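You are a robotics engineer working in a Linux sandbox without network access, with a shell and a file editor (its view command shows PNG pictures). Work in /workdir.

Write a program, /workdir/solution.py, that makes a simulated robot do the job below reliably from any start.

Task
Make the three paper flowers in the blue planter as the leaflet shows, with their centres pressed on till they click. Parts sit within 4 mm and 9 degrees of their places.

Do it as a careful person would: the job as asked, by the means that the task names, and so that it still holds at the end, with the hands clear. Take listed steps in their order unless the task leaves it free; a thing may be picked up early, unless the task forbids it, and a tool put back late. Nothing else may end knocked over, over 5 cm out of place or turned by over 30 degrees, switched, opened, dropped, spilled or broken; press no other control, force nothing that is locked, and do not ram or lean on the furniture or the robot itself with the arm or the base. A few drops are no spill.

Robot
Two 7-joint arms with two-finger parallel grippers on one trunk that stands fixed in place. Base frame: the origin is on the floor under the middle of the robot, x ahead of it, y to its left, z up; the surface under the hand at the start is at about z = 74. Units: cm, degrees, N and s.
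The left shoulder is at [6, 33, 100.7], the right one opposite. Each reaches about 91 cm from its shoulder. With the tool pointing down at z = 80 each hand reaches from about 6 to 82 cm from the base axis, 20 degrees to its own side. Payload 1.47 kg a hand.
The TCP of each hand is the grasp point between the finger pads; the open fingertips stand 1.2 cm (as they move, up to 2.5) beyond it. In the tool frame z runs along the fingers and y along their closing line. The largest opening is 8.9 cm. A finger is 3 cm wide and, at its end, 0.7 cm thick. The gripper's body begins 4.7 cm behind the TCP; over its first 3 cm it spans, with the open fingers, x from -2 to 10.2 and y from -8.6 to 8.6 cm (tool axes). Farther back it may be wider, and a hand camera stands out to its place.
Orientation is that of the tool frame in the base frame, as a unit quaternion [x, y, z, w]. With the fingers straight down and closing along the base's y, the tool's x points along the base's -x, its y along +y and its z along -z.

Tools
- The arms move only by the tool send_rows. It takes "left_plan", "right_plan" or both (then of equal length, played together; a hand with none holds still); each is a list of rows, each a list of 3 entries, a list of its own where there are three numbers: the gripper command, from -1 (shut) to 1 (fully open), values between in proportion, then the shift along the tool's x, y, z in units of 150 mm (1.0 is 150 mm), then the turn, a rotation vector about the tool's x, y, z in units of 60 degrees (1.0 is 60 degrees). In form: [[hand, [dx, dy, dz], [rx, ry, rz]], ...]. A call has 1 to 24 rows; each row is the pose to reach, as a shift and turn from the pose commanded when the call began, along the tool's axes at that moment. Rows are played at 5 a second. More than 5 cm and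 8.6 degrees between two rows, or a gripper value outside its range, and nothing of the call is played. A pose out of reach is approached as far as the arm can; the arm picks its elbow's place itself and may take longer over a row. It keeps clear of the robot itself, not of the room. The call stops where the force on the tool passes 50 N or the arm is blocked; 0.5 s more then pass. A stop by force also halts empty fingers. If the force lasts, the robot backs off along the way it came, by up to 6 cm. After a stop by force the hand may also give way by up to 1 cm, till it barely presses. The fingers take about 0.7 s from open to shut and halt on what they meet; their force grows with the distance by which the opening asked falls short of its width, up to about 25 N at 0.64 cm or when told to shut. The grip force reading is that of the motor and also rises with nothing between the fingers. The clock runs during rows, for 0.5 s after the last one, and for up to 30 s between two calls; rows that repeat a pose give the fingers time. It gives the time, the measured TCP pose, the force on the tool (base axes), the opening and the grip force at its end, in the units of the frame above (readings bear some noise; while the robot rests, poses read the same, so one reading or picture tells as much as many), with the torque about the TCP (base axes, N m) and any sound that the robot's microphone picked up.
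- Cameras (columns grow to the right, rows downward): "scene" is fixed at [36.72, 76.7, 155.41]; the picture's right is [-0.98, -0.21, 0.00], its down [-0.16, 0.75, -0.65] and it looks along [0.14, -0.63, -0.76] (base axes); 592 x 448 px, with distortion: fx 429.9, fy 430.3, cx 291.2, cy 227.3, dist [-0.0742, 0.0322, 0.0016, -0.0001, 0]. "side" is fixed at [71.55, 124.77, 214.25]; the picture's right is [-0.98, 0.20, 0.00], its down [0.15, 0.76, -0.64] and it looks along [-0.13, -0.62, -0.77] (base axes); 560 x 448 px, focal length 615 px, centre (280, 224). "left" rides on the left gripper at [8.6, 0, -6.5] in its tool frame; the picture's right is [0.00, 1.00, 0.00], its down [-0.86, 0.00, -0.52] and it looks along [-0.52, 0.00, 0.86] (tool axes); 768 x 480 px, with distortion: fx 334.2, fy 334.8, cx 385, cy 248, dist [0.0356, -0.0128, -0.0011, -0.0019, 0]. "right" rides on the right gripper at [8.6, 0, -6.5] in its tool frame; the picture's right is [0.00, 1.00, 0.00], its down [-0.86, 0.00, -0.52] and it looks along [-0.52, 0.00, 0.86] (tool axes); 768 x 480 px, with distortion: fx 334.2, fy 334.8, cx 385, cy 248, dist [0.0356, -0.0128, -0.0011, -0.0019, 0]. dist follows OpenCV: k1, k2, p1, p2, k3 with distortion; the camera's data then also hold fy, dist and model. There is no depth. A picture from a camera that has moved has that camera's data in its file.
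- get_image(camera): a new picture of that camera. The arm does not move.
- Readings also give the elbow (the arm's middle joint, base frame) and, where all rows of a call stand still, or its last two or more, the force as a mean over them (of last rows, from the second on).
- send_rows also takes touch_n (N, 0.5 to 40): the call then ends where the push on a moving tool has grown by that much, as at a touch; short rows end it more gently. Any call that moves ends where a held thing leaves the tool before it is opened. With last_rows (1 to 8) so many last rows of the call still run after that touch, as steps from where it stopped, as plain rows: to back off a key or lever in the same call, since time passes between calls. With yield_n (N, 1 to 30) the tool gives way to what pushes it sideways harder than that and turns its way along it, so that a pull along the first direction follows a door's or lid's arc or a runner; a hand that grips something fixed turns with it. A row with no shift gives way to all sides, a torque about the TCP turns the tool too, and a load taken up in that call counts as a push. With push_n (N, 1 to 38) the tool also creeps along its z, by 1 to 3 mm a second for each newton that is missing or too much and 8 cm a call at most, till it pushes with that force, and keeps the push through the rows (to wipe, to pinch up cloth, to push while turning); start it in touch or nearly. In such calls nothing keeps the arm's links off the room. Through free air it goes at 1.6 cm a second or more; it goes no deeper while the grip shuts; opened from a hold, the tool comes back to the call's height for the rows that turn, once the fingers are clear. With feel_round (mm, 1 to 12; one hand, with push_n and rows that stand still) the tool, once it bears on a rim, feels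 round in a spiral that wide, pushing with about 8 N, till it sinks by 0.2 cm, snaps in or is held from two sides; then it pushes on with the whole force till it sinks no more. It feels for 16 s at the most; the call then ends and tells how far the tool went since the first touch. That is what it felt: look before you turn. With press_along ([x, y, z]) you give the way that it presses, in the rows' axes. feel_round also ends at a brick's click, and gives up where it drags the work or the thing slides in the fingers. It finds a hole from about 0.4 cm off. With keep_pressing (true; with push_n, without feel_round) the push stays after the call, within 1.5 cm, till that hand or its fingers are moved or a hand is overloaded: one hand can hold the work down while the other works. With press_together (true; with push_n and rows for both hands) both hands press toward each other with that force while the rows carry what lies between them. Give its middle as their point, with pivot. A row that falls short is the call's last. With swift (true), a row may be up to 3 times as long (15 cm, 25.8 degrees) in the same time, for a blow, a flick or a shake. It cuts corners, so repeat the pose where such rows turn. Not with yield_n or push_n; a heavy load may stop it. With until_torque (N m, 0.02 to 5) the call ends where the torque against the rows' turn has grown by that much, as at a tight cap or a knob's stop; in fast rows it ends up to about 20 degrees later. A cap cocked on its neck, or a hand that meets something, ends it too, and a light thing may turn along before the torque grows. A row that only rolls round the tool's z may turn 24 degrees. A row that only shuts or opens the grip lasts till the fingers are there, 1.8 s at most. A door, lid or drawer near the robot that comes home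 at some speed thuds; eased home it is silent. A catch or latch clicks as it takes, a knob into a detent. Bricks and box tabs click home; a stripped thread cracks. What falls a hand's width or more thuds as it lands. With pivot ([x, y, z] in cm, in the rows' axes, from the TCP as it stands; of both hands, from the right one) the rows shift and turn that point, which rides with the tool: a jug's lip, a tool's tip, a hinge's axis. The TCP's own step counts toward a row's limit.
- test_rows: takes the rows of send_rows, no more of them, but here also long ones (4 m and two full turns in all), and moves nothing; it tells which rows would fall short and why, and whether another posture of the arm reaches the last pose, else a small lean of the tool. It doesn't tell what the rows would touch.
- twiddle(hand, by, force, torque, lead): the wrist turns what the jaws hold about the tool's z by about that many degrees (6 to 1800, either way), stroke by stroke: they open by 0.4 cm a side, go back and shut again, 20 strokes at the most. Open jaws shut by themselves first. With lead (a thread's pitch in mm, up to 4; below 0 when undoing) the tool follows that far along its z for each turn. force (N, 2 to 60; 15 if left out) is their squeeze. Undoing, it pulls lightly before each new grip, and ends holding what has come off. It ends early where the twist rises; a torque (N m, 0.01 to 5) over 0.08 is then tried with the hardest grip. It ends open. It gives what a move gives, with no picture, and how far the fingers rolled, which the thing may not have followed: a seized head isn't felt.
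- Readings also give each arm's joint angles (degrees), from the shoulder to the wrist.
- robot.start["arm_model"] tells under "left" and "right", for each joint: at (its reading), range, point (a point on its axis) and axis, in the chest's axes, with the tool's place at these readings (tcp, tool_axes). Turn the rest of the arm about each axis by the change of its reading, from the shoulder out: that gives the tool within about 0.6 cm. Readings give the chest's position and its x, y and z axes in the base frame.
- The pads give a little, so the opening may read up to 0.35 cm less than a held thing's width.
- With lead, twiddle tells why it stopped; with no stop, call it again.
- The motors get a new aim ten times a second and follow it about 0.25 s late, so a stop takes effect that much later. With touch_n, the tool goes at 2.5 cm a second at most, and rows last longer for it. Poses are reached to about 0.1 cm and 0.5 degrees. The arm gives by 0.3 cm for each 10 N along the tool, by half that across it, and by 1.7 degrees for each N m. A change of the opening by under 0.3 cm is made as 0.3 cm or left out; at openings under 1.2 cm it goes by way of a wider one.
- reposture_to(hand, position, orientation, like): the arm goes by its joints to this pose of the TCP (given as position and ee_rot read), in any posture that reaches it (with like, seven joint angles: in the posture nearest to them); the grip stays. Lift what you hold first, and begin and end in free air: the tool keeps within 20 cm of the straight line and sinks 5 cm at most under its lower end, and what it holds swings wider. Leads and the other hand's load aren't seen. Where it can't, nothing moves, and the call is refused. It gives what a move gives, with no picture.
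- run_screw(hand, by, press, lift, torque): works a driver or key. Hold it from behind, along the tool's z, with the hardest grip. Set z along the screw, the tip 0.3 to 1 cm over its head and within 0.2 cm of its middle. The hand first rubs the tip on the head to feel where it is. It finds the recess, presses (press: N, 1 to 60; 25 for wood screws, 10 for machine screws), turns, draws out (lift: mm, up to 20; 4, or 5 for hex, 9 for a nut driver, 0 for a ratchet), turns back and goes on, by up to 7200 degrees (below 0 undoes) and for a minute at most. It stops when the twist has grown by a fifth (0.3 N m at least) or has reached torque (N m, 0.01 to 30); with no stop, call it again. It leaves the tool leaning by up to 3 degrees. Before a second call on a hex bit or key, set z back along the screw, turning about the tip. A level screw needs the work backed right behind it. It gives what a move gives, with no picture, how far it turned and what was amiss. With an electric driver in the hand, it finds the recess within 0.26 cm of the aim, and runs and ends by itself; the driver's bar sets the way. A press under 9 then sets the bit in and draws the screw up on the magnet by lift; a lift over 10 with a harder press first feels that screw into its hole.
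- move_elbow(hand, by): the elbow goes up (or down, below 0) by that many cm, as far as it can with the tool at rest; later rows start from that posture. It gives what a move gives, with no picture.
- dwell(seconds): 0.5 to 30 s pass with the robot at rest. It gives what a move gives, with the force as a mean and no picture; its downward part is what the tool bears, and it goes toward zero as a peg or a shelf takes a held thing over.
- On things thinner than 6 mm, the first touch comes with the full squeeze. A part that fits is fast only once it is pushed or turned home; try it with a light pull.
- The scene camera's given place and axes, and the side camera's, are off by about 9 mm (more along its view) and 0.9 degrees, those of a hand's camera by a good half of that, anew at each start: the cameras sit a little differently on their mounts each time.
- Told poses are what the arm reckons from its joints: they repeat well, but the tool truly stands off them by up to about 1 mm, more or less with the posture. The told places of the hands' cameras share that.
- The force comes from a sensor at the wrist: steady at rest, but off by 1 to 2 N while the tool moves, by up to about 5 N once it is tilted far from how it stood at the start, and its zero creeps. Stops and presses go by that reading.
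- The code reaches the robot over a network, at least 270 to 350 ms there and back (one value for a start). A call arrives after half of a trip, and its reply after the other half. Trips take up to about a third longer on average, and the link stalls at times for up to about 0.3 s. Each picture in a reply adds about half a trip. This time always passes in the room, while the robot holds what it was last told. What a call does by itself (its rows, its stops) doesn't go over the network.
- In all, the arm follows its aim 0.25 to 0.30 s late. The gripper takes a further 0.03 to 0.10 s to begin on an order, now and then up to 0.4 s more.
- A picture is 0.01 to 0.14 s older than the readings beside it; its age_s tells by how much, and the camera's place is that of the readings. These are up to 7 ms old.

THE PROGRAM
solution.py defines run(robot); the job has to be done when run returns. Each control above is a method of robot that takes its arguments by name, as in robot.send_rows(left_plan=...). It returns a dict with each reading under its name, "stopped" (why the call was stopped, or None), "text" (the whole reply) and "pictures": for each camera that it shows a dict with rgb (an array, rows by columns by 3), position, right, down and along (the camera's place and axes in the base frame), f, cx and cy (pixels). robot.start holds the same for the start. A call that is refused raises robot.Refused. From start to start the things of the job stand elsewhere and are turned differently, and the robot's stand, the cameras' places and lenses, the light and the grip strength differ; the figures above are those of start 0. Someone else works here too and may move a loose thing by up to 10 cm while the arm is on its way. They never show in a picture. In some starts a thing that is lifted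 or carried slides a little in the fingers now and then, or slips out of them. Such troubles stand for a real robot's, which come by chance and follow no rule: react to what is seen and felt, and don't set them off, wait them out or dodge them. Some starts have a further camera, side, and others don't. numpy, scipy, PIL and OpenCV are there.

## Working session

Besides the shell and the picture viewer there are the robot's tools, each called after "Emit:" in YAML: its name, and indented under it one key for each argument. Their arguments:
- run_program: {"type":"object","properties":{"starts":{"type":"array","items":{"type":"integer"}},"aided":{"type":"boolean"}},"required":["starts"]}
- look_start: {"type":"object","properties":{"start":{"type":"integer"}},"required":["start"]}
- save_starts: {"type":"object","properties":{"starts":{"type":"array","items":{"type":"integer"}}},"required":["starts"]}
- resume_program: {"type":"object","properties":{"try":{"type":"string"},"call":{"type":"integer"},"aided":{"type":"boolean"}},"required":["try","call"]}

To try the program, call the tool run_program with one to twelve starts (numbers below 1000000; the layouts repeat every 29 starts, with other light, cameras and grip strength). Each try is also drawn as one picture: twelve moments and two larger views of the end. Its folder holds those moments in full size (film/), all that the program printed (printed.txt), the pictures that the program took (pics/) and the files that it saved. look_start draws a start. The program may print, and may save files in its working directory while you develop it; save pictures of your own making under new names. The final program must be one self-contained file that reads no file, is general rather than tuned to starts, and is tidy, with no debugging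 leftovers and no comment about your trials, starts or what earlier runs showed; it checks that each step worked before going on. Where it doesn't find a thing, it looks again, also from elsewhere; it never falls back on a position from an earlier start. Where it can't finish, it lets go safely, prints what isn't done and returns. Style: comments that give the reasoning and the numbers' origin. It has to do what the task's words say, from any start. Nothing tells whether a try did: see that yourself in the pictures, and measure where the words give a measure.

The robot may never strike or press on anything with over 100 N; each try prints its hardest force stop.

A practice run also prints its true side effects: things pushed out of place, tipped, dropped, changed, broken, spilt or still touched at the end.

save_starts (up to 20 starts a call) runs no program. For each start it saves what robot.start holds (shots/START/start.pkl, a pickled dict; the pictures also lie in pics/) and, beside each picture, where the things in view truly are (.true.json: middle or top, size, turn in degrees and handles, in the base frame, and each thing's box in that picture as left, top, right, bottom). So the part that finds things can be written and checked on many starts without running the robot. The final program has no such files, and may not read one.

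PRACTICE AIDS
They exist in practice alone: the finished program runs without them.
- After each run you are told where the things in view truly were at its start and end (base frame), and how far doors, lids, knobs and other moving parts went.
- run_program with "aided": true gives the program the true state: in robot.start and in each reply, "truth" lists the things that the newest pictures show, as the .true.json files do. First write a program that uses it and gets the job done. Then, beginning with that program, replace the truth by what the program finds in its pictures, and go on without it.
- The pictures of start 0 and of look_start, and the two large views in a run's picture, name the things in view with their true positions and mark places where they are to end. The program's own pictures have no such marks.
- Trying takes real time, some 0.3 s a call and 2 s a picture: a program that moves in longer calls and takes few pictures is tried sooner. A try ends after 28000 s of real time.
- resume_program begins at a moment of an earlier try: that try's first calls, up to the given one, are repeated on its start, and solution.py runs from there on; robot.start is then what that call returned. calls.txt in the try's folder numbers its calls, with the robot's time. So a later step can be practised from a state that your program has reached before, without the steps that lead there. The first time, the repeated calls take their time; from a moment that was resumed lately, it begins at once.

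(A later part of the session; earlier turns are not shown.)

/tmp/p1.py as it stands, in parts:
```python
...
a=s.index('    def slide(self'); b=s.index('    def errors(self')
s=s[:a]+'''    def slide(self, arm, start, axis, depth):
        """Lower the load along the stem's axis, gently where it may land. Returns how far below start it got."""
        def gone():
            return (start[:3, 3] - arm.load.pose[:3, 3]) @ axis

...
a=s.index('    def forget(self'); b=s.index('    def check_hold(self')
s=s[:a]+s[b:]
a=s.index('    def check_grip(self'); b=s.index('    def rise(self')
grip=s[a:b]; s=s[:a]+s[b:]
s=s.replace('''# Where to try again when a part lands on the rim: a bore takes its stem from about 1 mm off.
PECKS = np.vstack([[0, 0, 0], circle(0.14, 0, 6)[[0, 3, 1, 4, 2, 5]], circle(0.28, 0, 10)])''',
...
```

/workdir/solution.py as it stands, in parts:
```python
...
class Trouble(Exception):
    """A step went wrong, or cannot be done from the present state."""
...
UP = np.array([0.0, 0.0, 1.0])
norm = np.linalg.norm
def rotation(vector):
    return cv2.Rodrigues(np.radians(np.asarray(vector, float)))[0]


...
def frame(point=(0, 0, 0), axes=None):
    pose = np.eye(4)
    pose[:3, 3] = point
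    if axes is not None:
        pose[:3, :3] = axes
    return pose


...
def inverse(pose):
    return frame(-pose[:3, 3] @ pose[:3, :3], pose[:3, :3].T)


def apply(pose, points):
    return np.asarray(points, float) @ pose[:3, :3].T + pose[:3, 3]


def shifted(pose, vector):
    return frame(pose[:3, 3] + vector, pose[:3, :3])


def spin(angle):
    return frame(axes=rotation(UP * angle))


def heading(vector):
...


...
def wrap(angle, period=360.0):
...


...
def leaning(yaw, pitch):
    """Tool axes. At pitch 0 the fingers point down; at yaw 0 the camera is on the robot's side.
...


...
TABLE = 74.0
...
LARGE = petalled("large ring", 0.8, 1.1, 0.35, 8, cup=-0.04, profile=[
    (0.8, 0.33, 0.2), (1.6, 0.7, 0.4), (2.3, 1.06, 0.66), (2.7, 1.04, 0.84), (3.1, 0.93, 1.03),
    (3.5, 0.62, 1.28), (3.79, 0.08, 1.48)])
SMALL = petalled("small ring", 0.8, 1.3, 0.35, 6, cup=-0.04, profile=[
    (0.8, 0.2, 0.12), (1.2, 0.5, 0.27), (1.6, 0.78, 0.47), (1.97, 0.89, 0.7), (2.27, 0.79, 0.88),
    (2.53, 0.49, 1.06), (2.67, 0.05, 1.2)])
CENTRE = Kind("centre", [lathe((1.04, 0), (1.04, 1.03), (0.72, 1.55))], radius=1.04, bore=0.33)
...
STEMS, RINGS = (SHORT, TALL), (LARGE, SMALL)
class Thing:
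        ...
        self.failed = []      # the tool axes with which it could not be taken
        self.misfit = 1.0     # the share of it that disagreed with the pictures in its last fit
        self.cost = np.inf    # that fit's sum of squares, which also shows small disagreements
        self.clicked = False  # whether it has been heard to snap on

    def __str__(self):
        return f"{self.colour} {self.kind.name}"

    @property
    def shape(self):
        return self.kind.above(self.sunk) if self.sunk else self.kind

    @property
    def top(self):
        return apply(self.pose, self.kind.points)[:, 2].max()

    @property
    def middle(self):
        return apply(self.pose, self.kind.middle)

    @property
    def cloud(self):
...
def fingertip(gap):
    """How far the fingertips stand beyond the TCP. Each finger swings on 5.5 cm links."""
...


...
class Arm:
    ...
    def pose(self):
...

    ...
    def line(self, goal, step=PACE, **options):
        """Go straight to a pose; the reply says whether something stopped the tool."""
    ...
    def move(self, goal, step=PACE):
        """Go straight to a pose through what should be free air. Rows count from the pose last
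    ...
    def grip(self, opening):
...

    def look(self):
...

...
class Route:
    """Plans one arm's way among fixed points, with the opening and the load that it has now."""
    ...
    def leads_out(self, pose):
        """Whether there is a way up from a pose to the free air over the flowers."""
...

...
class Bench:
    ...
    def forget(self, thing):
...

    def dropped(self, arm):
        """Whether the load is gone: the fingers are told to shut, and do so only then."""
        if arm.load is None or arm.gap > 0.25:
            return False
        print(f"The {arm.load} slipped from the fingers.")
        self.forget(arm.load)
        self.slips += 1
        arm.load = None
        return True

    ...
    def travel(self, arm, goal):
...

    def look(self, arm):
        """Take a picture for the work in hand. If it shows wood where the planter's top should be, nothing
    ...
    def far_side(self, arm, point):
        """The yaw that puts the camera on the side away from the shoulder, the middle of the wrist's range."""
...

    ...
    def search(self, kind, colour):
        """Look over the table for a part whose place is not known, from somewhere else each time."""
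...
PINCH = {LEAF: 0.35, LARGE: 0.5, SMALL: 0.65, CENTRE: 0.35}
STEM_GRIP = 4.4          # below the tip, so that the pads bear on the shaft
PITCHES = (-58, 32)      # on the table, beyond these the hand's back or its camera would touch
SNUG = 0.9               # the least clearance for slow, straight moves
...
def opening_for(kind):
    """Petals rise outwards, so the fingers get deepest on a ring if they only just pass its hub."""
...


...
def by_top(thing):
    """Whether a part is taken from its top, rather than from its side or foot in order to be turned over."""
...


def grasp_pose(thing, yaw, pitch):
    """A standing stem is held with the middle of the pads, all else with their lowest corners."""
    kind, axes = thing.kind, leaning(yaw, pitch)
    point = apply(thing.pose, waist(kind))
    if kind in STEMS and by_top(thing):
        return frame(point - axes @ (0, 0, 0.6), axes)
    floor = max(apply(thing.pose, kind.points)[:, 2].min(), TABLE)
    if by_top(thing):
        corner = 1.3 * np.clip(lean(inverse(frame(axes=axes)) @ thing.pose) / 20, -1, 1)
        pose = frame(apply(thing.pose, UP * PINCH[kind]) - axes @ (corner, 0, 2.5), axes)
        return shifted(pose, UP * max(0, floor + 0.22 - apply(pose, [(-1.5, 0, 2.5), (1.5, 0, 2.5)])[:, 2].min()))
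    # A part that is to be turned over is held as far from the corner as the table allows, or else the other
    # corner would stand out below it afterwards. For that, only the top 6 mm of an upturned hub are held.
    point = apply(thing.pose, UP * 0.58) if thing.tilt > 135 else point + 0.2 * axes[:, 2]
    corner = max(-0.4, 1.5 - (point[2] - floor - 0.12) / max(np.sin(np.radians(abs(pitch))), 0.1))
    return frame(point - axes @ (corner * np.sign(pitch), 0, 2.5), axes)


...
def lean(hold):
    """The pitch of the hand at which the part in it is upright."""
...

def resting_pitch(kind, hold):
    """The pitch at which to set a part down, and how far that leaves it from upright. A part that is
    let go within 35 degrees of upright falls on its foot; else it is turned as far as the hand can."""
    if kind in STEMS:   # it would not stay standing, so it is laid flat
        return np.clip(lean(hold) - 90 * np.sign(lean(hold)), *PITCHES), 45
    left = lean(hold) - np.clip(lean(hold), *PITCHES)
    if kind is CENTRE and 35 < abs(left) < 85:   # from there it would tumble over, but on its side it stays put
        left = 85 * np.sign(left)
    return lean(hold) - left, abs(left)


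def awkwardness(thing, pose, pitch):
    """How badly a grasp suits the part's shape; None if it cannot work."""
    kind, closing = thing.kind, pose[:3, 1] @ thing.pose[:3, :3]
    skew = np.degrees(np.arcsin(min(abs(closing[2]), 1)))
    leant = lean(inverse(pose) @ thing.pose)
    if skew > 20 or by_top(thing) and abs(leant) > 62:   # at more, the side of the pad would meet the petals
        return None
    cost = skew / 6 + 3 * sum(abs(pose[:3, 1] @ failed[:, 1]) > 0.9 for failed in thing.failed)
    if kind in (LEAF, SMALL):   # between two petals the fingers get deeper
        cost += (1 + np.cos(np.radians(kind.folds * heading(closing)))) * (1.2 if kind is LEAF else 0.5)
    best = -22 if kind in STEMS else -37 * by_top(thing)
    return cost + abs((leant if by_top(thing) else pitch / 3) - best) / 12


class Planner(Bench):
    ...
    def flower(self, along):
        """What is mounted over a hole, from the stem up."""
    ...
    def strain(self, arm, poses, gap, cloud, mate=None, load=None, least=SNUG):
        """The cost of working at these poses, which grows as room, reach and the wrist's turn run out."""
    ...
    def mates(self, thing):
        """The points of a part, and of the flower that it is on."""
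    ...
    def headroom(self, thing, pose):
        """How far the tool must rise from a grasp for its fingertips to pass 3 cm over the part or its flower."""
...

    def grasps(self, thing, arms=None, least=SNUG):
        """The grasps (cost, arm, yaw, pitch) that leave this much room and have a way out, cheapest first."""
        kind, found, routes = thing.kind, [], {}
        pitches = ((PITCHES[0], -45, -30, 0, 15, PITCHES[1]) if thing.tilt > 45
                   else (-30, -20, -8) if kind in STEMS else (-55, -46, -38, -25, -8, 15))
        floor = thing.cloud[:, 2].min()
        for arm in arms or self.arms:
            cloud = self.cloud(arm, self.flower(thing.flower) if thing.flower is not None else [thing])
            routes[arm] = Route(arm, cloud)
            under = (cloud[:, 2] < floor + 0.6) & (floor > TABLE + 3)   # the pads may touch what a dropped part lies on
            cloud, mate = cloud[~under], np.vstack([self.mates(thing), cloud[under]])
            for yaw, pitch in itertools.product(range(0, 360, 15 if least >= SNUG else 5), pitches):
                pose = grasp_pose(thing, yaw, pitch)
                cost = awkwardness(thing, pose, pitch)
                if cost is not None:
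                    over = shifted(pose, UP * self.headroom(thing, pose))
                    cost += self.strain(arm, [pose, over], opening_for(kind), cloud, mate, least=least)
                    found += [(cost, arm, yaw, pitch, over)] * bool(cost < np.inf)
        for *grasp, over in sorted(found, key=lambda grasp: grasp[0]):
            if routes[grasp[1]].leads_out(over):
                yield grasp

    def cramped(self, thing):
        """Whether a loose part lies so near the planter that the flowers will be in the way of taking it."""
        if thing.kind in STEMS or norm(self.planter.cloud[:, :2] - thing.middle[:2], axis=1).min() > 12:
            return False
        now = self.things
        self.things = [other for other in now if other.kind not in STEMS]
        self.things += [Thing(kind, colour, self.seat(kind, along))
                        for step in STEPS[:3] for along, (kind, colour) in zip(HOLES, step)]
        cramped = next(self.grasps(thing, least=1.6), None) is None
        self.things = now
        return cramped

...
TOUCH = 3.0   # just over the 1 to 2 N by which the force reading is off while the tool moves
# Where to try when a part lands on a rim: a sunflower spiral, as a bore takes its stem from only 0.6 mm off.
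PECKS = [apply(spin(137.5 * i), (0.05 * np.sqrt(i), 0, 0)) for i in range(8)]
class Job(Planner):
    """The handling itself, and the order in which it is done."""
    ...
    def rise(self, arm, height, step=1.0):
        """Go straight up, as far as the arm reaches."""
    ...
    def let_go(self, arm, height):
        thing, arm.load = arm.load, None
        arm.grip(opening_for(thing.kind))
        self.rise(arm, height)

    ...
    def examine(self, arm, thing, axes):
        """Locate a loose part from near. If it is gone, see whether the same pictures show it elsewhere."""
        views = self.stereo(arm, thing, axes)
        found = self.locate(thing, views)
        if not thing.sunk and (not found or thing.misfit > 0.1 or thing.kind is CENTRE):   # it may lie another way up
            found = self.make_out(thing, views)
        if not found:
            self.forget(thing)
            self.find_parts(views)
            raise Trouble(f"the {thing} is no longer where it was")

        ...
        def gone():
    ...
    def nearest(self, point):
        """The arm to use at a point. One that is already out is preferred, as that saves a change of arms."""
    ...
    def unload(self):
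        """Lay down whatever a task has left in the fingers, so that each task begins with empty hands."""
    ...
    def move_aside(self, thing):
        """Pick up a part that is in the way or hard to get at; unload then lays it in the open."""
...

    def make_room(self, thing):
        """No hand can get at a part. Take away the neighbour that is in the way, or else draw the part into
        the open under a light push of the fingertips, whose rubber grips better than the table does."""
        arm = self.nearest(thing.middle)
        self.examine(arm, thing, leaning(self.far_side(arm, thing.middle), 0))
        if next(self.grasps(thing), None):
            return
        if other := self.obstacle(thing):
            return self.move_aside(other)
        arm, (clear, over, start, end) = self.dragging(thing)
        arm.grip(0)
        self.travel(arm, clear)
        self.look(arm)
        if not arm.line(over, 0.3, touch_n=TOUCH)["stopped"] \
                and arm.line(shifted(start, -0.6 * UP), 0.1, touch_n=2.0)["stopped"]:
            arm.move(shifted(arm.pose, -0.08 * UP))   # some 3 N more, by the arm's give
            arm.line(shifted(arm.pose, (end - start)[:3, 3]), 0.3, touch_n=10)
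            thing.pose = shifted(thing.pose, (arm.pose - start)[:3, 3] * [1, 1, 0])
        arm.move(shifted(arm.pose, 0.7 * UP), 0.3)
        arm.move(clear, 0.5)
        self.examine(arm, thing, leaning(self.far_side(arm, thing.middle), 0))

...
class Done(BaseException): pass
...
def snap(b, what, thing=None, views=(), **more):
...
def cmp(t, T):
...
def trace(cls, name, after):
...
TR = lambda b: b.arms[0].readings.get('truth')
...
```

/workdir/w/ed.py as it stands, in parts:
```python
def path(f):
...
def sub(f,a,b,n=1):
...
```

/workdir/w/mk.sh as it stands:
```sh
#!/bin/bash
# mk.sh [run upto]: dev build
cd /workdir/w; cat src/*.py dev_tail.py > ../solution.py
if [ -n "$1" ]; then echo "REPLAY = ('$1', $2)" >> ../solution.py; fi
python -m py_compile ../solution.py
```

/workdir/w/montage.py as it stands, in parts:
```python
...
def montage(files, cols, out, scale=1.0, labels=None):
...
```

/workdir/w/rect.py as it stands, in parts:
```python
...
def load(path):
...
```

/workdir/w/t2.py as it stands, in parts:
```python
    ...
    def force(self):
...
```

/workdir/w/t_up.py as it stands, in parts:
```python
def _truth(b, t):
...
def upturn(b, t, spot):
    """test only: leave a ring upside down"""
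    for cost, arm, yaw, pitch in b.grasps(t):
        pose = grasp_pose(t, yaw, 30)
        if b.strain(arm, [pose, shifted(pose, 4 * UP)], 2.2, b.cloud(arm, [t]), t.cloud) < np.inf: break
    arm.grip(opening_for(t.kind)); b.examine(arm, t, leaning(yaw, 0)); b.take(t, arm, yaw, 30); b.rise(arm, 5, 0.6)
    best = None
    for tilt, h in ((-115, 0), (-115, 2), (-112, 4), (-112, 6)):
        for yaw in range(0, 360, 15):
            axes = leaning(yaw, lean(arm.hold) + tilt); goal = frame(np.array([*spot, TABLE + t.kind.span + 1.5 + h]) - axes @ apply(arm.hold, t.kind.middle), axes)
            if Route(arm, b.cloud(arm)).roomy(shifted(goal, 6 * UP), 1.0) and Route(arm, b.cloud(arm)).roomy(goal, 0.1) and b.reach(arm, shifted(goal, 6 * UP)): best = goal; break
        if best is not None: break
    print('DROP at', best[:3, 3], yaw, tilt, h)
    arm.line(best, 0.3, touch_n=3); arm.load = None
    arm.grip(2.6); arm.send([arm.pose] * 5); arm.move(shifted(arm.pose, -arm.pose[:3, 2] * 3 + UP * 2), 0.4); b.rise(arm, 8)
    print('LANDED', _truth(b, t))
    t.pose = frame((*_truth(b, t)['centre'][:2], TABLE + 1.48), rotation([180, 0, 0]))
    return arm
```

Emit:
resume_program:
  try: "074_start121"
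  call: 160
  aided: true

```text
start 121: the program ran to its end; ended at 561 s after 181 calls; force stops 0; side effects: none; picture: runs/077_start121/film.png
truly, at the start (base frame, cm): flower planter middle [57.0, -3.3, 76.3], turned -96.0 degrees; short stem middle [49.9, 18.5, 81.6], turned 90.0 degrees; leaf pair middle [54.7, -39.2, 75.5], turned -156.0 degrees; large petal ring middle [40.1, 28.7, 74.7], turned -93.0 degrees; small petal ring middle [57.6, -31.2, 75.4], turned 86.0 degrees; tall stem middle [71.1, 18.5, 83.6], turned 90.0 degrees; leaf pair middle [66.9, -46.9, 74.7], turned -35.0 degrees; large petal ring middle [71.1, 29.5, 75.5], turned 90.0 degrees; small petal ring middle [47.1, -27.7, 75.4], turned 108.0 degrees; short stem middle [60.5, 18.5, 81.6], turned 90.0 degrees; leaf pair middle [82.6, -32.1, 74.7], turned -36.0 degrees; large petal ring middle [52.0, 32.0, 75.5], turned -63.0 degrees; small petal ring middle [69.0, -28.0, 75.4], turned -171.0 degrees; flower centre middle [49.9, -13.3, 74.8], turned 168.0 degrees; flower centre middle [46.7, -8.3, 74.8], turned -21.0 degrees; flower centre middle [63.6, -20.1, 75.6], turned -70.0 degrees
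truly, at the end (base frame, cm): flower planter middle [57.6, -6.3, 76.3], turned -98.0 degrees; short stem middle [52.0, 9.1, 81.6], turned 117.0 degrees; leaf pair middle [54.8, -39.6, 75.5], turned -156.0 degrees; large petal ring middle [47.0, 27.9, 75.4], turned 51.0 degrees; small petal ring middle [57.7, -31.6, 75.4], turned 86.0 degrees; tall stem middle [72.0, 16.0, 83.6], turned 109.0 degrees; leaf pair middle [66.9, -46.9, 74.7], turned -35.0 degrees; large petal ring middle [68.4, 26.4, 75.5], turned 110.0 degrees; small petal ring middle [47.2, -28.1, 75.4], turned 108.0 degrees; short stem middle [62.0, 12.5, 81.6], turned 107.0 degrees; leaf pair middle [82.6, -32.1, 74.7], turned -36.0 degrees; large petal ring middle [35.3, 4.0, 74.7], turned 40.0 degrees; small petal ring middle [69.0, -28.4, 75.4], turned -171.0 degrees; flower centre middle [49.9, -13.3, 74.8], turned 168.0 degrees; flower centre middle [46.7, -8.3, 74.8], turned -21.0 degrees; flower centre middle [63.6, -20.5, 75.6], turned -70.0 degrees
cut short
calls 275 cpu 1
```

```bash
cd /workdir/runs; d=$(ls -d 07* | tail -1); echo $d; sed 's/np.float64//g' $d/log.txt | cut -c1-400 | tail -32; tail -1 $d/calls.txt
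```

```text
077_start121
DOWN 0.17695632663223648
CLOSE 3.05 2  2.00:(2.0, 0.0, 0.1) 1.92:(1.88, 0.0, 0.1) 1.84:(1.8, 0.1, 0.1) 1.76:(1.8, 0.2, 0.2) 1.68:(1.68, 0.1, 0.1) 1.60:(1.6, 0.1, 0.2) 1.52:(1.48, 0.1, 0.2) 1.44:(1.4, 0.0, 0.1) 1.36:(1.4, 0.1, 0.2) 1.28:(1.28, 0.1, 0.2) 1.20:(1.2, 0.2, 0.1) 1.12:(1.08, 0.0, 0.1) 1.04:(1.0, 0.1, 0.1) 0.96:(1.0, 0.1, 0.1) 0.88:(0.8, 0.1, 0.0) 0.80:(0.8, 0.1, 0.0) 0.72:(0.8, 0.0, 0.2)
  lifted (0.8, 0.1, -0.6) [49.0, 27.6, 75.5] 180 57.0
DOWN 0.14697630872639422
CLOSE 3.05 5  2.00:(2.0, 0.1, -0.3) 1.92:(1.88, 0.0, -0.2) 1.84:(1.88, 0.1, -0.2) 1.76:(1.8, 0.0, -0.1) 1.68:(1.68, 0.0, -0.2) 1.60:(1.6, 0.0, -0.2) 1.52:(1.48, 0.0, -0.2) 1.44:(1.48, 0.1, -0.3) 1.36:(1.4, 0.1, -0.2) 1.28:(1.28, 0.1, -0.2) 1.20:(1.2, 0.1, -0.2) 1.12:(1.08, 0.0, -0.2) 1.04:(1.08, 0.2, -0.3) 0.96:(0.96, 0.0, -0.3) 0.88:(0.96, 0.1, -0.3) 0.80:(0.72, 0.0, -0.4) 0.72:(0.64, 0.0, -0.3)
  lifted (0.64, 0.0, -0.6) [48.3, 27.7, 75.5] 180 54.0
DOWN 0.15854425762839242
CLOSE 2.85 5  2.00:(2.04, 0.0, 0.0) 1.92:(1.92, 0.1, 0.0) 1.84:(1.84, 0.1, 0.1) 1.76:(1.72, 0.0, 0.1) 1.68:(1.72, 0.0, 0.0) 1.60:(1.64, 0.0, 0.0) 1.52:(1.52, 0.0, 0.1) 1.44:(1.44, 0.0, 0.1) 1.36:(1.32, 0.2, 0.1) 1.28:(1.32, 0.0, 0.2) 1.20:(1.24, 0.0, 0.1) 1.12:(1.12, 0.2, 0.1) 1.04:(1.04, 0.1, 0.0) 0.96:(0.84, 0.0, 0.1) 0.88:(0.92, 0.0, 0.0) 0.80:(0.84, 0.2, 0.2) 0.72:(0.68, 0.0, 0.0)
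  lifted (0.68, 0.0, -0.1) [47.5, 27.6, 75.5] 180 55.0
DOWN 0.10105972096272353
CLOSE 3.25 5  2.00:(2.0, 0.1, 0.1) 1.92:(1.88, 0.1, 0.0) 1.84:(1.8, 0.0, 0.1) 1.76:(1.8, 0.2, 0.0) 1.68:(1.68, 0.0, 0.1) 1.60:(1.6, 0.1, 0.0) 1.52:(1.48, 0.1, 0.1) 1.44:(1.4, 0.1, 0.1) 1.36:(1.4, 0.0, 0.0) 1.28:(1.28, 0.0, 0.0) 1.20:(1.2, 0.0, 0.1) 1.12:(1.08, 0.2, 0.0) 1.04:(1.0, 0.1, 0.0) 0.96:(1.0, 0.0, 0.0) 0.88:(0.8, 0.1, 0.0) 0.80:(0.8, 0.0, 0.1) 0.72:(0.76, 0.0, 0.1)
  lifted (0.76, 0.0, -0.4) [47.0, 27.9, 75.4] 169 51.0
NOW {'name': 'large petal ring', 'centre': [47.0, 27.9, 75.4], 'size': [7.6, 7.6, 1.5], 'yaw': 51.0, 'tilt': 169, 'foot_top_z': [73.7, 77.2]}
cut short
calls 275 cpu 1
341 560.7 s get_image
```

```bash
cd /workdir/w; python - <<'E'
import glob,os,cv2
from montage import montage
fs=[f for f in sorted(glob.glob('/workdir/runs/077_start121/pics/*left.png'),key=lambda f:int(os.path.basename(f).split('_')[0]))][-4:]
montage([cv2.imread(f)[150:480,230:540] for f in fs],4,'a.png',1.2,[os.path.basename(f) for f in fs])
E
cat > t_up1.py <<'E'
def _mf(b):
    t = max((t for t in b.things if t.colour == 'pink'), key=lambda t: t.tilt); arm = b.arms[1]
    top = t.pose[:3, 3].copy(); floor = 74.71
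    G = lambda: (arm.gap, arm.readings[arm.name + '_grasp_force'], float(arm.force[2]))
    yaw0 = 193; yaw = yaw0; reach = 3.05
    def at(gap, dz): return frame((*top[:2], floor + fingertip(gap) + dz), leaning(yaw, 0)) @ frame((reach + 1.5, 0, 0))
    arm.grip(2.3); b.travel(arm, at(2.3, 5)); u0 = u = _truth(b, t)
    for reach, op, shut in ((2.7, 2.3, 1.3), (2.5, 2.3, 1.3), (2.3, 2.2, 1.3), (2.0, 2.0, 1.2), (2.7, 2.3, 0.6)):
        yaw = yaw0 + wrap(u['yaw'] - u0['yaw'], 45); top[:2] = t.pose[:2, 3] + np.array(u['centre'][:2]) - u0['centre'][:2]
        arm.grip(op); arm.move(at(op, 2)); arm.move(at(op, 1.3)); arm.line(at(op, 0.12), 0.08, touch_n=1.5); s = ''
        print('DOWN', reach, arm.pose[2, 3] - fingertip(op) - floor, _truth(b, t)['centre'])
        arm.grip(shut); print('CLOSE', G())
        r = arm.line(shifted(arm.pose, 3 * UP), 0.2); u = _truth(b, t); print('  lifted', G(), u['centre'], u['tilt'], u['yaw'])
        if u['centre'][2] > 76:
            arm.look(); b.rise(arm, 8); arm.line(arm.pose @ frame(axes=rotation([0, 60, 0]))); arm.look(); u = _truth(b, t); print('  turned', G(), u['centre'], u['tilt'], u['yaw'])
            arm.move(at(op, 8)); arm.line(at(op, 0.1), 0.3, touch_n=2)
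        arm.grip(2.3); b.rise(arm, 3); u = _truth(b, t)
        if u['tilt'] < 170: print('NOW', u); break
    raise Done()
Job.make_flowers = _mf
Job.stand_back = lambda self: None
E
./mk.sh 074_start121 94; cat t_up.py t_up1.py >> ../solution.py
```

```text
(no output)
```

View /workdir/w/a.png

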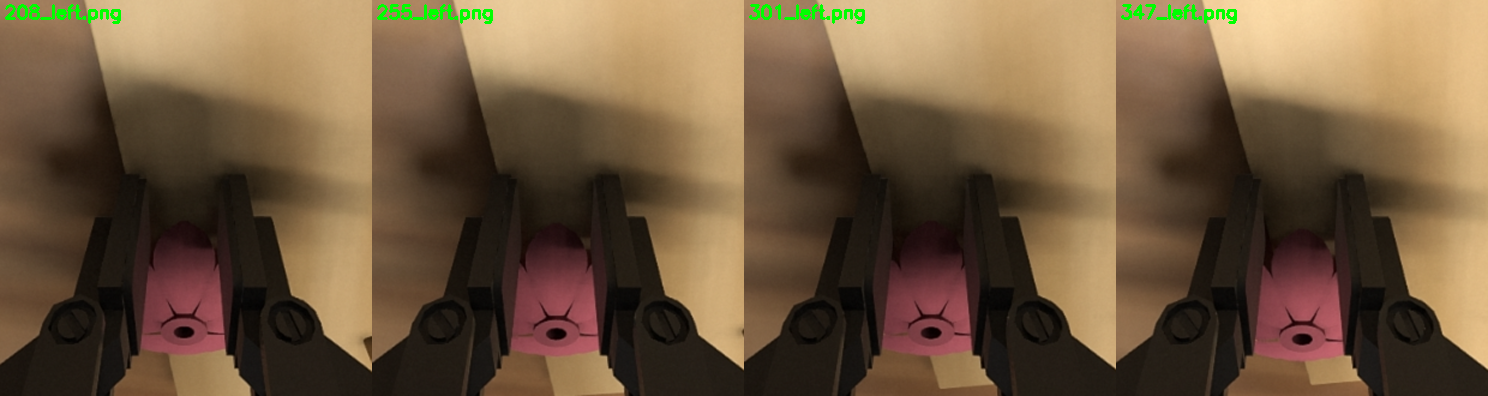

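Emit:
resume_program:
  try: "074_start121"
  call: 160
  aided: true

```text
start 121: the program ran to its end; ended at 388 s after 49 calls; force stops 0; side effects: none; picture: runs/078_start121/film.png
truly, at the start (base frame, cm): flower planter middle [57.0, -3.3, 76.3], turned -96.0 degrees; short stem middle [49.9, 18.5, 81.6], turned 90.0 degrees; leaf pair middle [54.7, -39.2, 75.5], turned -156.0 degrees; large petal ring middle [40.1, 28.7, 74.7], turned -93.0 degrees; small petal ring middle [57.6, -31.2, 75.4], turned 86.0 degrees; tall stem middle [71.1, 18.5, 83.6], turned 90.0 degrees; leaf pair middle [66.9, -46.9, 74.7], turned -35.0 degrees; large petal ring middle [71.1, 29.5, 75.5], turned 90.0 degrees; small petal ring middle [47.1, -27.7, 75.4], turned 108.0 degrees; short stem middle [60.5, 18.5, 81.6], turned 90.0 degrees; leaf pair middle [82.6, -32.1, 74.7], turned -36.0 degrees; large petal ring middle [52.0, 32.0, 75.5], turned -63.0 degrees; small petal ring middle [69.0, -28.0, 75.4], turned -171.0 degrees; flower centre middle [49.9, -13.3, 74.8], turned 168.0 degrees; flower centre middle [46.7, -8.3, 74.8], turned -21.0 degrees; flower centre middle [63.6, -20.1, 75.6], turned -70.0 degrees
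truly, at the end (base frame, cm): flower planter middle [57.6, -6.3, 76.3], turned -98.0 degrees; short stem middle [52.0, 9.1, 81.6], turned 117.0 degrees; leaf pair middle [54.8, -39.6, 75.5], turned -156.0 degrees; large petal ring middle [48.4, 28.3, 75.5], turned 53.0 degrees; small petal ring middle [57.7, -31.6, 75.4], turned 86.0 degrees; tall stem middle [72.0, 16.0, 83.6], turned 109.0 degrees; leaf pair middle [66.9, -46.9, 74.7], turned -35.0 degrees; large petal ring middle [68.4, 26.4, 75.5], turned 110.0 degrees; small petal ring middle [47.2, -28.1, 75.4], turned 108.0 degrees; short stem middle [62.0, 12.5, 81.6], turned 107.0 degrees; leaf pair middle [82.6, -32.1, 74.7], turned -36.0 degrees; large petal ring middle [35.3, 4.0, 74.7], turned 40.0 degrees; small petal ring middle [69.0, -28.4, 75.4], turned -171.0 degrees; flower centre middle [49.9, -13.3, 74.8], turned 168.0 degrees; flower centre middle [46.7, -8.3, 74.8], turned -21.0 degrees; flower centre middle [63.6, -20.5, 75.6], turned -70.0 degrees
cut short
calls 143 cpu 1
```

```bash
cd /workdir/runs; d=$(ls -d 07* | tail -1); echo $d; sed 's/np.float64//g' $d/log.txt | cut -c1-400 | tail -32; tail -1 $d/calls.txt
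```

```text
078_start121
DOWN 2.7 0.10356314002740419 [49.4, 27.7, 75.5]
CLOSE (1.28, 0.0, 0.2)
  lifted (1.28, 0.0, -0.4) [48.7, 27.8, 75.5] 180 53.0
DOWN 2.5 0.8335631400274082 [48.7, 27.8, 75.5]
CLOSE (1.28, 0.1, 0.4)
  lifted (1.28, 0.1, -0.5) [48.6, 27.9, 75.5] 180 54.0
DOWN 2.3 0.9415159505218753 [48.6, 27.9, 75.5]
CLOSE (1.28, 0.1, 1.1)
  lifted (1.28, 0.1, -0.6) [48.5, 28.0, 75.5] 180 55.0
DOWN 2.0 1.0887875500393847 [48.5, 28.0, 75.5]
CLOSE (1.2, 0.1, 0.3)
  lifted (1.2, 0.0, -0.2) [48.4, 28.3, 75.5] 169 53.0
NOW {'name': 'large petal ring', 'centre': [48.4, 28.3, 75.5], 'size': [7.6, 7.6, 1.5], 'yaw': 53.0, 'tilt': 169, 'foot_top_z': [73.7, 77.3]}
cut short
calls 143 cpu 1
209 387.9 s get_image
```

```bash
cd /workdir/w; sed -i 's/yaw0 = 193;/yaw0 = 170.5;/; s/for reach, op, shut in .*/for reach, op, shut in ((2.4, 4.5, 3.0), (2.2, 4.4, 3.0), (2.6, 4.5, 2.6), (2.0, 4.2, 3.0)):/; s/arm.grip(2.3)/arm.grip(4.5)/; s/at(2.3, 5)/at(4.5, 5)/' t_up1.py
python - <<'E'
s=open('t_up1.py').read()
s=s.replace("        arm.grip(shut); print('CLOSE', G())\n","""        for g in np.arange(op - 0.4, shut, -0.1):
            arm.grip(g + 0.35); arm.grip(g); s += f' {g:.2f}:{G()}'
            if G()[1] > 2: break
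        print('CLOSE', s)
""").replace("arm.grip(2.3); b.rise","arm.grip(4.5); b.rise")
open('t_up1.py','w').write(s)
E
./mk.sh 074_start121 94; cat t_up.py t_up1.py >> ../solution.py
```

```text
(no output)
```

Emit:
resume_program:
  try: "074_start121"
  call: 160
  aided: true

```text
start 121: the program ran to its end; ended at 363 s after 30 calls; force stops 0; side effects: none; picture: runs/079_start121/film.png
truly, at the start (base frame, cm): flower planter middle [57.0, -3.3, 76.3], turned -96.0 degrees; short stem middle [49.9, 18.5, 81.6], turned 90.0 degrees; leaf pair middle [54.7, -39.2, 75.5], turned -156.0 degrees; large petal ring middle [40.1, 28.7, 74.7], turned -93.0 degrees; small petal ring middle [57.6, -31.2, 75.4], turned 86.0 degrees; tall stem middle [71.1, 18.5, 83.6], turned 90.0 degrees; leaf pair middle [66.9, -46.9, 74.7], turned -35.0 degrees; large petal ring middle [71.1, 29.5, 75.5], turned 90.0 degrees; small petal ring middle [47.1, -27.7, 75.4], turned 108.0 degrees; short stem middle [60.5, 18.5, 81.6], turned 90.0 degrees; leaf pair middle [82.6, -32.1, 74.7], turned -36.0 degrees; large petal ring middle [52.0, 32.0, 75.5], turned -63.0 degrees; small petal ring middle [69.0, -28.0, 75.4], turned -171.0 degrees; flower centre middle [49.9, -13.3, 74.8], turned 168.0 degrees; flower centre middle [46.7, -8.3, 74.8], turned -21.0 degrees; flower centre middle [63.6, -20.1, 75.6], turned -70.0 degrees
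truly, at the end (base frame, cm): flower planter middle [57.6, -6.3, 76.3], turned -98.0 degrees; short stem middle [52.0, 9.1, 81.6], turned 117.0 degrees; leaf pair middle [54.8, -39.6, 75.5], turned -156.0 degrees; large petal ring middle [44.7, 29.9, 74.8], turned 74.0 degrees; small petal ring middle [57.7, -31.6, 75.4], turned 86.0 degrees; tall stem middle [72.0, 16.0, 83.6], turned 109.0 degrees; leaf pair middle [66.9, -46.9, 74.7], turned -35.0 degrees; large petal ring middle [68.4, 26.4, 75.5], turned 110.0 degrees; small petal ring middle [47.2, -28.1, 75.4], turned 108.0 degrees; short stem middle [62.0, 12.5, 81.6], turned 107.0 degrees; leaf pair middle [82.6, -32.1, 74.7], turned -36.0 degrees; large petal ring middle [35.3, 4.0, 74.7], turned 40.0 degrees; small petal ring middle [69.0, -28.4, 75.4], turned -171.0 degrees; flower centre middle [49.9, -13.3, 74.8], turned 168.0 degrees; flower centre middle [46.7, -8.3, 74.8], turned -21.0 degrees; flower centre middle [63.6, -20.5, 75.6], turned -70.0 degrees
cut short
calls 124 cpu 1
```

```bash
cd /workdir/runs; d=$(ls -d 07* | tail -1); echo $d; sed 's/np.float64//g' $d/log.txt | cut -c1-400 | tail -32; tail -1 $d/calls.txt
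```

```text
079_start121
DOWN 2.4 0.14613382896502003 [49.6, 27.7, 75.5]
CLOSE  4.10:(4.08, 0.0, 0.1) 4.00:(4.0, 0.1, 0.2) 3.90:(3.96, 0.7, 0.3) 3.80:(3.8, 2.9, 0.7)
  lifted (3.8, 2.8, -0.2) [49.6, 27.7, 78.5] 180 58.0
   [116] send_rows ["left joints allow a turn about the tool's z of: [170.0, -180.0]", 'heard: thud']
   [116] STOP send_rows stopped in row 5 (left hand): the held thing left the tool; the commanded pose is now the measured one
  turned (3.68, 0.1, -0.2) [44.7, 29.8, 74.8] 6 73.0
NOW {'name': 'large petal ring', 'centre': [44.7, 29.9, 74.8], 'size': [7.6, 7.6, 1.5], 'yaw': 74.0, 'tilt': 6, 'foot_top_z': [73.6, 76.1]}
cut short
calls 124 cpu 1
190 363.0 s get_image
```

```bash
cd /workdir/w; cat ed.py; python - <<'E'
from ed import *
sub('d_arm', '''    @property
    def told(self):''', '''    @property
    def squeeze(self):
        return float(self.readings[self.name + "_grasp_force"])

    @property
    def told(self):''')
sub('f_bench', '''        """Whether the load is gone: the fingers are told to shut, and do so only then."""
        if arm.load is None or arm.gap > 0.25:
''', '''        """Whether the load is gone. Only then do the fingers shut, or lose their force if they were to pinch lightly."""
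        if arm.load is None or (arm.squeeze > 1 if arm.opening else arm.gap > 0.25):
''')
sub('g_grasp', '''STEM_GRIP = 4.4 ''', '''# An upturned ring is pinched across two petals, whose outer edges are parallel there and stand 5 mm off the table.
# For each: how near to the axis the pads can come between the petals, and how wide the two are.
STRADDLE = {LARGE: (2.3, 4.1), SMALL: (1.2, 3.65)}
ON_EDGE = -85            # the pitch that stands such a ring on edge; past 76 degrees it topples on to its foot
STEM_GRIP = 4.4 ''')
sub('g_grasp', '''def grasp_pose(thing, yaw, pitch):''', '''def upturned(thing):
    """Whether this is a ring whose hub is hidden under its petals."""
    return thing.kind in RINGS and not by_top(thing)


def grasp_pose(thing, yaw, pitch):''')
sub('g_grasp', '''    left = lean(hold) - np.clip(lean(hold), *PITCHES)
''', '''    if kind in RINGS and abs(lean(hold)) > 135:
        return ON_EDGE, 90
    left = lean(hold) - np.clip(lean(hold), *PITCHES)
''')
sub('g_grasp', '''    if skew > 20 or by_top(thing) and abs(leant) > 62:   # at more, the side of the pad would meet the petals
''', '''    if upturned(thing) or skew > 20 or by_top(thing) and abs(leant) > 62:   # else the pad would meet the petals
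''')
sub('g_grasp', '''        floor = thing.cloud[:, 2].min()
        for arm in arms or self.arms:
            cloud = self.cloud(arm, self.flower(thing.flower) if thing.flower is not None else [thing])
            routes[arm] = Route(arm, cloud)
            under = (cloud[:, 2] < floor + 0.6) & (floor > TABLE + 3)   # the pads may touch what a dropped part lies on
            cloud, mate = cloud[~under], np.vstack([self.mates(thing), cloud[under]])
''', '''        for arm in arms or self.arms:
            routes[arm], cloud, mate = self.surroundings(arm, thing)
''')
sub('g_grasp', '''    def grasps(self, thing, arms=None, least=SNUG):''', '''    def surroundings(self, arm, thing):
        """For taking a part: the planner of the way there, the points to keep clear of, and those that the pads may touch."""
        cloud = self.cloud(arm, self.flower(thing.flower) if thing.flower is not None else [thing])
        floor = thing.cloud[:, 2].min()
        under = (cloud[:, 2] < floor + 0.6) & (floor > TABLE + 3)   # what a dropped part lies on
        return Route(arm, cloud), cloud[~under], np.vstack([self.mates(thing), cloud[under]])

    def grasps(self, thing, arms=None, least=SNUG):''')
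sub('g_grasp', '''    def cramped(self, thing):''', '''    def pinch(self, thing):
        """The best arm and pose for straddling two petals of an upturned ring, or None. The ring is on the side of the
        hand's back, so that it hangs down when the hand leans. A side that is raised lets the pads get deeper."""
        kind, (near, width), options = thing.kind, STRADDLE[thing.kind], []
        place = frame((near + 1.5, 0, kind.points[:, 2].max() - fingertip(width + 0.4)))
        for arm in self.arms:
            route, cloud, mate = self.surroundings(arm, thing)
            for turn in (np.arange(kind.folds) + 0.5) * 360 / kind.folds:
                pose = thing.pose @ spin(turn) @ place
                over = shifted(pose, UP * (self.headroom(thing, pose) + 1))
                cost = self.strain(arm, [pose, over], width + 0.4, cloud, mate)
                if cost < np.inf and route.leads_out(over):
                    cost += 3 * sum(pose[:3, 0] @ failed[:, 0] > 0.9 for failed in thing.failed) - 6 * pose[2, 0]
                    options.append((cost, arm, pose))
        return min(options, key=lambda option: option[0], default=())[1:] or None

    def cramped(self, thing):''')
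sub('h_job', '''        arm.grip(opening_for(thing.kind))
        self.rise(arm, height)''', '''        arm.grip(max(opening_for(thing.kind), arm.gap + 0.6))
        self.rise(arm, height)''')
sub('h_job', '''        if not thing.sunk and (not found or thing.misfit > 0.1 or thing.kind is CENTRE):   # it may lie another way up
            found''', '''        doubtful = not found or thing.misfit > 0.1 or thing.kind is CENTRE or thing.failed or upturned(thing)
        if doubtful and not thing.sunk:   # it may lie another way up
            found''')
sub('h_job', '''    def make_room(self, thing):
        """No hand can get at a part. Take away the neighbour that is in the way, or else draw the part into
        the open under a light push of the fingertips, whose rubber grips better than the table does."""
        arm = self.nearest(thing.middle)
        self.examine(arm, thing, leaning(self.far_side(arm, thing.middle), 0))
        if next(self.grasps(thing), None):
            return
''', '''    def turn_over(self, thing, arm, pose):
        """Pick up an upturned ring by its petals; unload then sets it on edge, to fall on its foot."""
        width, over = STRADDLE[thing.kind][1], UP * (self.headroom(thing, pose) + 1)
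        thing.failed.append(pose[:3, :3])
        arm.grip(width + 0.4)
        before = thing.pose
        self.examine(arm, thing, pose[:3, :3])
        change = thing.pose @ spin(-wrap(heading((inverse(before) @ thing.pose)[:, 0]), 360) + wrap(
            heading((inverse(before) @ thing.pose)[:, 0]), 360 / thing.kind.folds)) @ inverse(before)
        if norm(thing.middle - apply(before, thing.kind.middle)) > 0.7 or not upturned(thing):
            raise Trouble(f"the {thing} is no longer where it was")
        pose = change @ pose
        self.travel(arm, shifted(pose, over))
        arm.move(pose @ frame(-1.5 * UP))
        arm.line(pose @ frame(0.2 * UP), 0.08, touch_n=1.5)
        if (inverse(pose) @ arm.pose)[2, 3] > -0.35:
            arm.line(arm.pose @ frame(-0.15 * UP))   # the fingertips come forward as they close
            for gap in np.arange(width - 0.15, width - 0.8, -0.1):
                arm.grip(gap + 0.35)   # the jaws make no step smaller than 3 mm
                arm.grip(gap)
                if arm.squeeze > DELICATE:
                    arm.load, arm.hold, thing.failed = thing, inverse(arm.pose) @ thing.pose, []
                    return self.rise(arm, over[2], 0.3)
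            arm.grip(width + 0.4)
        arm.move(shifted(pose, over), 0.5)
        raise Trouble(f"the fingers did not get hold of the {thing}")

    def make_room(self, thing):
        """No hand can get at a part's hub. Turn the part over, take away the neighbour that is in the way, or else draw
        the part into the open under a light push of the fingertips, whose rubber grips better than the table does."""
        arm = self.nearest(thing.middle)
        self.examine(arm, thing, leaning(self.far_side(arm, thing.middle), 0))
        if next(self.grasps(thing), None):
            return
        if upturned(thing) and (pinch := self.pinch(thing)):
            return self.turn_over(thing, *pinch)
''')
sub('h_job', '''# Where to try when''', '''DELICATE = 4.0   # the squeeze on petals: paper buckles under the 25 N of shut jaws, and slips out of 3 N
# Where to try when''')
E
cat > t_up1.py <<'E'
trace(Planner, 'pinch', lambda b, r, t: r and f'{r[0].name} {r[1][:3,3]} x {r[1][:3,0]} z {r[1][:3,2]}')
trace(Planner, 'clearing', lambda b, r, arm: f'{r[:3,3]} z {r[:3,2]}')
trace(Arm, 'grip', lambda a, r, g: 3 < g < 4.6 and f'{g:.2f} gap {a.gap} squeeze {a.squeeze} z {a.pose[2,3] - fingertip(a.gap) - TABLE:.2f}')
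before(Job, 'let_go', lambda b, arm, h: print('LETGO', arm.squeeze, arm.pose[:3,3], arm.load.middle, {k: v for k, v in _truth(b, arm.load).items() if k in ('centre', 'tilt', 'foot_top_z')}))
def right(b, kind, colour):
    for i in range(5):
        try:
            b.unload(); b.search(kind, colour)
            t = max((t for t in b.things if t.kind is kind and t.colour == colour), key=lambda t: t.tilt); print('NOW', cmp(t, TR(b)))
            if t.tilt < 30: return
            b.move_aside(t); b.unload()
        except Trouble as e: print('Trying again', e)
def _mf(b):
    right(b, LARGE, 'pink')
    snap(b, 'add')
    for i in range(4):
        t = next(t for t in b.things if t.colour == 'orange')
        try:
            arm = upturn(b, t, (40, -12))
            if _truth(b, t)['tilt'] > 150: snap(b, 'add'); break
            b.forget(t); b.search(SMALL, 'orange')
        except Trouble as e: print('Trying again', e); b.unload(); b.search(SMALL, 'orange')
    right(b, SMALL, 'orange')
    raise Done()
Job.make_flowers = _mf
Job.stand_back = lambda self: None
E
sed -i 's/for tilt, h in ((-115, 0), (-115, 2), (-112, 4), (-112, 6))/for tilt, h in ((-122, 4), (-118, 3), (-115, 2), (-112, 4), (-112, 6))/' t_up.py
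./mk.sh 074_start121 94; cat t_up.py t_up1.py >> ../solution.py; python -m py_compile ../solution.py
```

```text
def path(f):
    return f if '/' in f or f.startswith('dev') else '/workdir/w/src/'+f+('' if f.endswith('.py') else '.py')
def sub(f,a,b,n=1):
    f=path(f); s=open(f).read(); assert a in s,(f,a); open(f,'w').write(s.replace(a,b,n))
def cut(f,a,b,new):
    f=path(f); s=open(f).read(); i=s.index(a); j=s.index(b,i+1); open(f,'w').write(s[:i]+new+s[j:])
```

```bash
cd /workdir/w; ls; wc -l src/*.py; cat t_up.py t_up1.py; ls ../runs | tail -8
```

```text
a.png
adj.py
c.py
cal1.py
calib3.py
cen.py
cen2.py
cen3.py
col.png
col1.py
col2.pkl
col2.py
col3.py
d1.py
d1.txt
d2.py
d2.txt
dead.py
dev_head.py
dev_tail.py
dv.py
e1.py
e10.py
e11.py
e2.py
e3.py
e4.py
e5.py
e6.py
e7.py
e8.py
e9.py
ed.py
final_v1.py
gap.py
lf.py
lg.sh
m0.png
m1.png
mk.sh
montage.py
noise.py
off.py
pecks.py
rect.py
rings.pkl
room_013_start0.png
room_013_start11.png
room_013_start4.png
rp.py
score.py
slips.py
src
src_bak1
src_bak10
src_bak2
src_bak3
src_bak4
src_bak5
src_bak6
src_bak7
src_bak8
src_bak9
src_cap
stems.pkl
t1.py
t2.py
t3.py
t4.py
t5.py
t6.py
t7.py
t_cap.py
t_d.py
t_d2.py
t_drop.py
t_edge.py
t_flip.py
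t_fp.py
t_fp2.py
t_h.py
t_ik.py
t_more.py
t_over.py
t_pl.py
t_pl2.py
t_s.py
t_s2.py
t_s3.py
t_sh.py
t_shape.py
t_shape2.py
t_sl.py
t_up.py
t_up1.py
t_up2.py
t_x.py
td.sh
te.sh
tm.sh
to.sh
top.png
tr.sh
truth.py
unused.py
v1.py
x1.py
x2.py
x_survey.py
xlib.py
zb.py
zb2.py
zb2.txt
zb3.py
   116 src/a_base.py
   137 src/b_parts.py
   295 src/c_vision.py
   168 src/d_arm.py
   170 src/e_motion.py
   422 src/f_bench.py
   300 src/g_grasp.py
   497 src/h_job.py
  2105 total

def _truth(b, t):
    c = [u for u in b.arms[0].call('get_image', camera='scene')['truth'] if u['name'] == TN.get(t.kind.name, t.kind.name)]
    u = min(c, key=lambda u: norm(t.middle - u['centre'])); return u
def upturn(b, t, spot):
    """test only: leave a ring upside down"""
    for cost, arm, yaw, pitch in b.grasps(t):
        pose = grasp_pose(t, yaw, 30)
        if b.strain(arm, [pose, shifted(pose, 4 * UP)], 2.2, b.cloud(arm, [t]), t.cloud) < np.inf: break
    arm.grip(opening_for(t.kind)); b.examine(arm, t, leaning(yaw, 0)); b.take(t, arm, yaw, 30); b.rise(arm, 5, 0.6)
    best = None
    for tilt, h in ((-122, 4), (-118, 3), (-115, 2), (-112, 4), (-112, 6)):
        for yaw in range(0, 360, 15):
            axes = leaning(yaw, lean(arm.hold) + tilt); goal = frame(np.array([*spot, TABLE + t.kind.span + 1.5 + h]) - axes @ apply(arm.hold, t.kind.middle), axes)
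            if Route(arm, b.cloud(arm)).roomy(shifted(goal, 6 * UP), 1.0) and Route(arm, b.cloud(arm)).roomy(goal, 0.1) and b.reach(arm, shifted(goal, 6 * UP)): best = goal; break
        if best is not None: break
    print('DROP at', best[:3, 3], yaw, tilt, h)
    arm.line(best, 0.3, touch_n=3); arm.load = None
    arm.grip(2.6); arm.send([arm.pose] * 5); arm.move(shifted(arm.pose, -arm.pose[:3, 2] * 3 + UP * 2), 0.4); b.rise(arm, 8)
    print('LANDED', _truth(b, t))
    t.pose = frame((*_truth(b, t)['centre'][:2], TABLE + 1.48), rotation([180, 0, 0]))
    return arm
trace(Planner, 'pinch', lambda b, r, t: r and f'{r[0].name} {r[1][:3,3]} x {r[1][:3,0]} z {r[1][:3,2]}')
trace(Planner, 'clearing', lambda b, r, arm: f'{r[:3,3]} z {r[:3,2]}')
trace(Arm, 'grip', lambda a, r, g: 3 < g < 4.6 and f'{g:.2f} gap {a.gap} squeeze {a.squeeze} z {a.pose[2,3] - fingertip(a.gap) - TABLE:.2f}')
before(Job, 'let_go', lambda b, arm, h: print('LETGO', arm.squeeze, arm.pose[:3,3], arm.load.middle, {k: v for k, v in _truth(b, arm.load).items() if k in ('centre', 'tilt', 'foot_top_z')}))
def right(b, kind, colour):
    for i in range(5):
        try:
            b.unload(); b.search(kind, colour)
            t = max((t for t in b.things if t.kind is kind and t.colour == colour), key=lambda t: t.tilt); print('NOW', cmp(t, TR(b)))
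            if t.tilt < 30: return
            b.move_aside(t); b.unload()
        except Trouble as e: print('Trying again', e)
def _mf(b):
    right(b, LARGE, 'pink')
    snap(b, 'add')
    for i in range(4):
        t = next(t for t in b.things if t.colour == 'orange')
        try:
            arm = upturn(b, t, (40, -12))
            if _truth(b, t)['tilt'] > 150: snap(b, 'add'); break
            b.forget(t); b.search(SMALL, 'orange')
        except Trouble as e: print('Trying again', e); b.unload(); b.search(SMALL, 'orange')
    right(b, SMALL, 'orange')
    raise Done()
Job.make_flowers = _mf
Job.stand_back = lambda self: None
072_start121
073_start121
074_start121
075_start121
076_start121
077_start121
078_start121
079_start121
```

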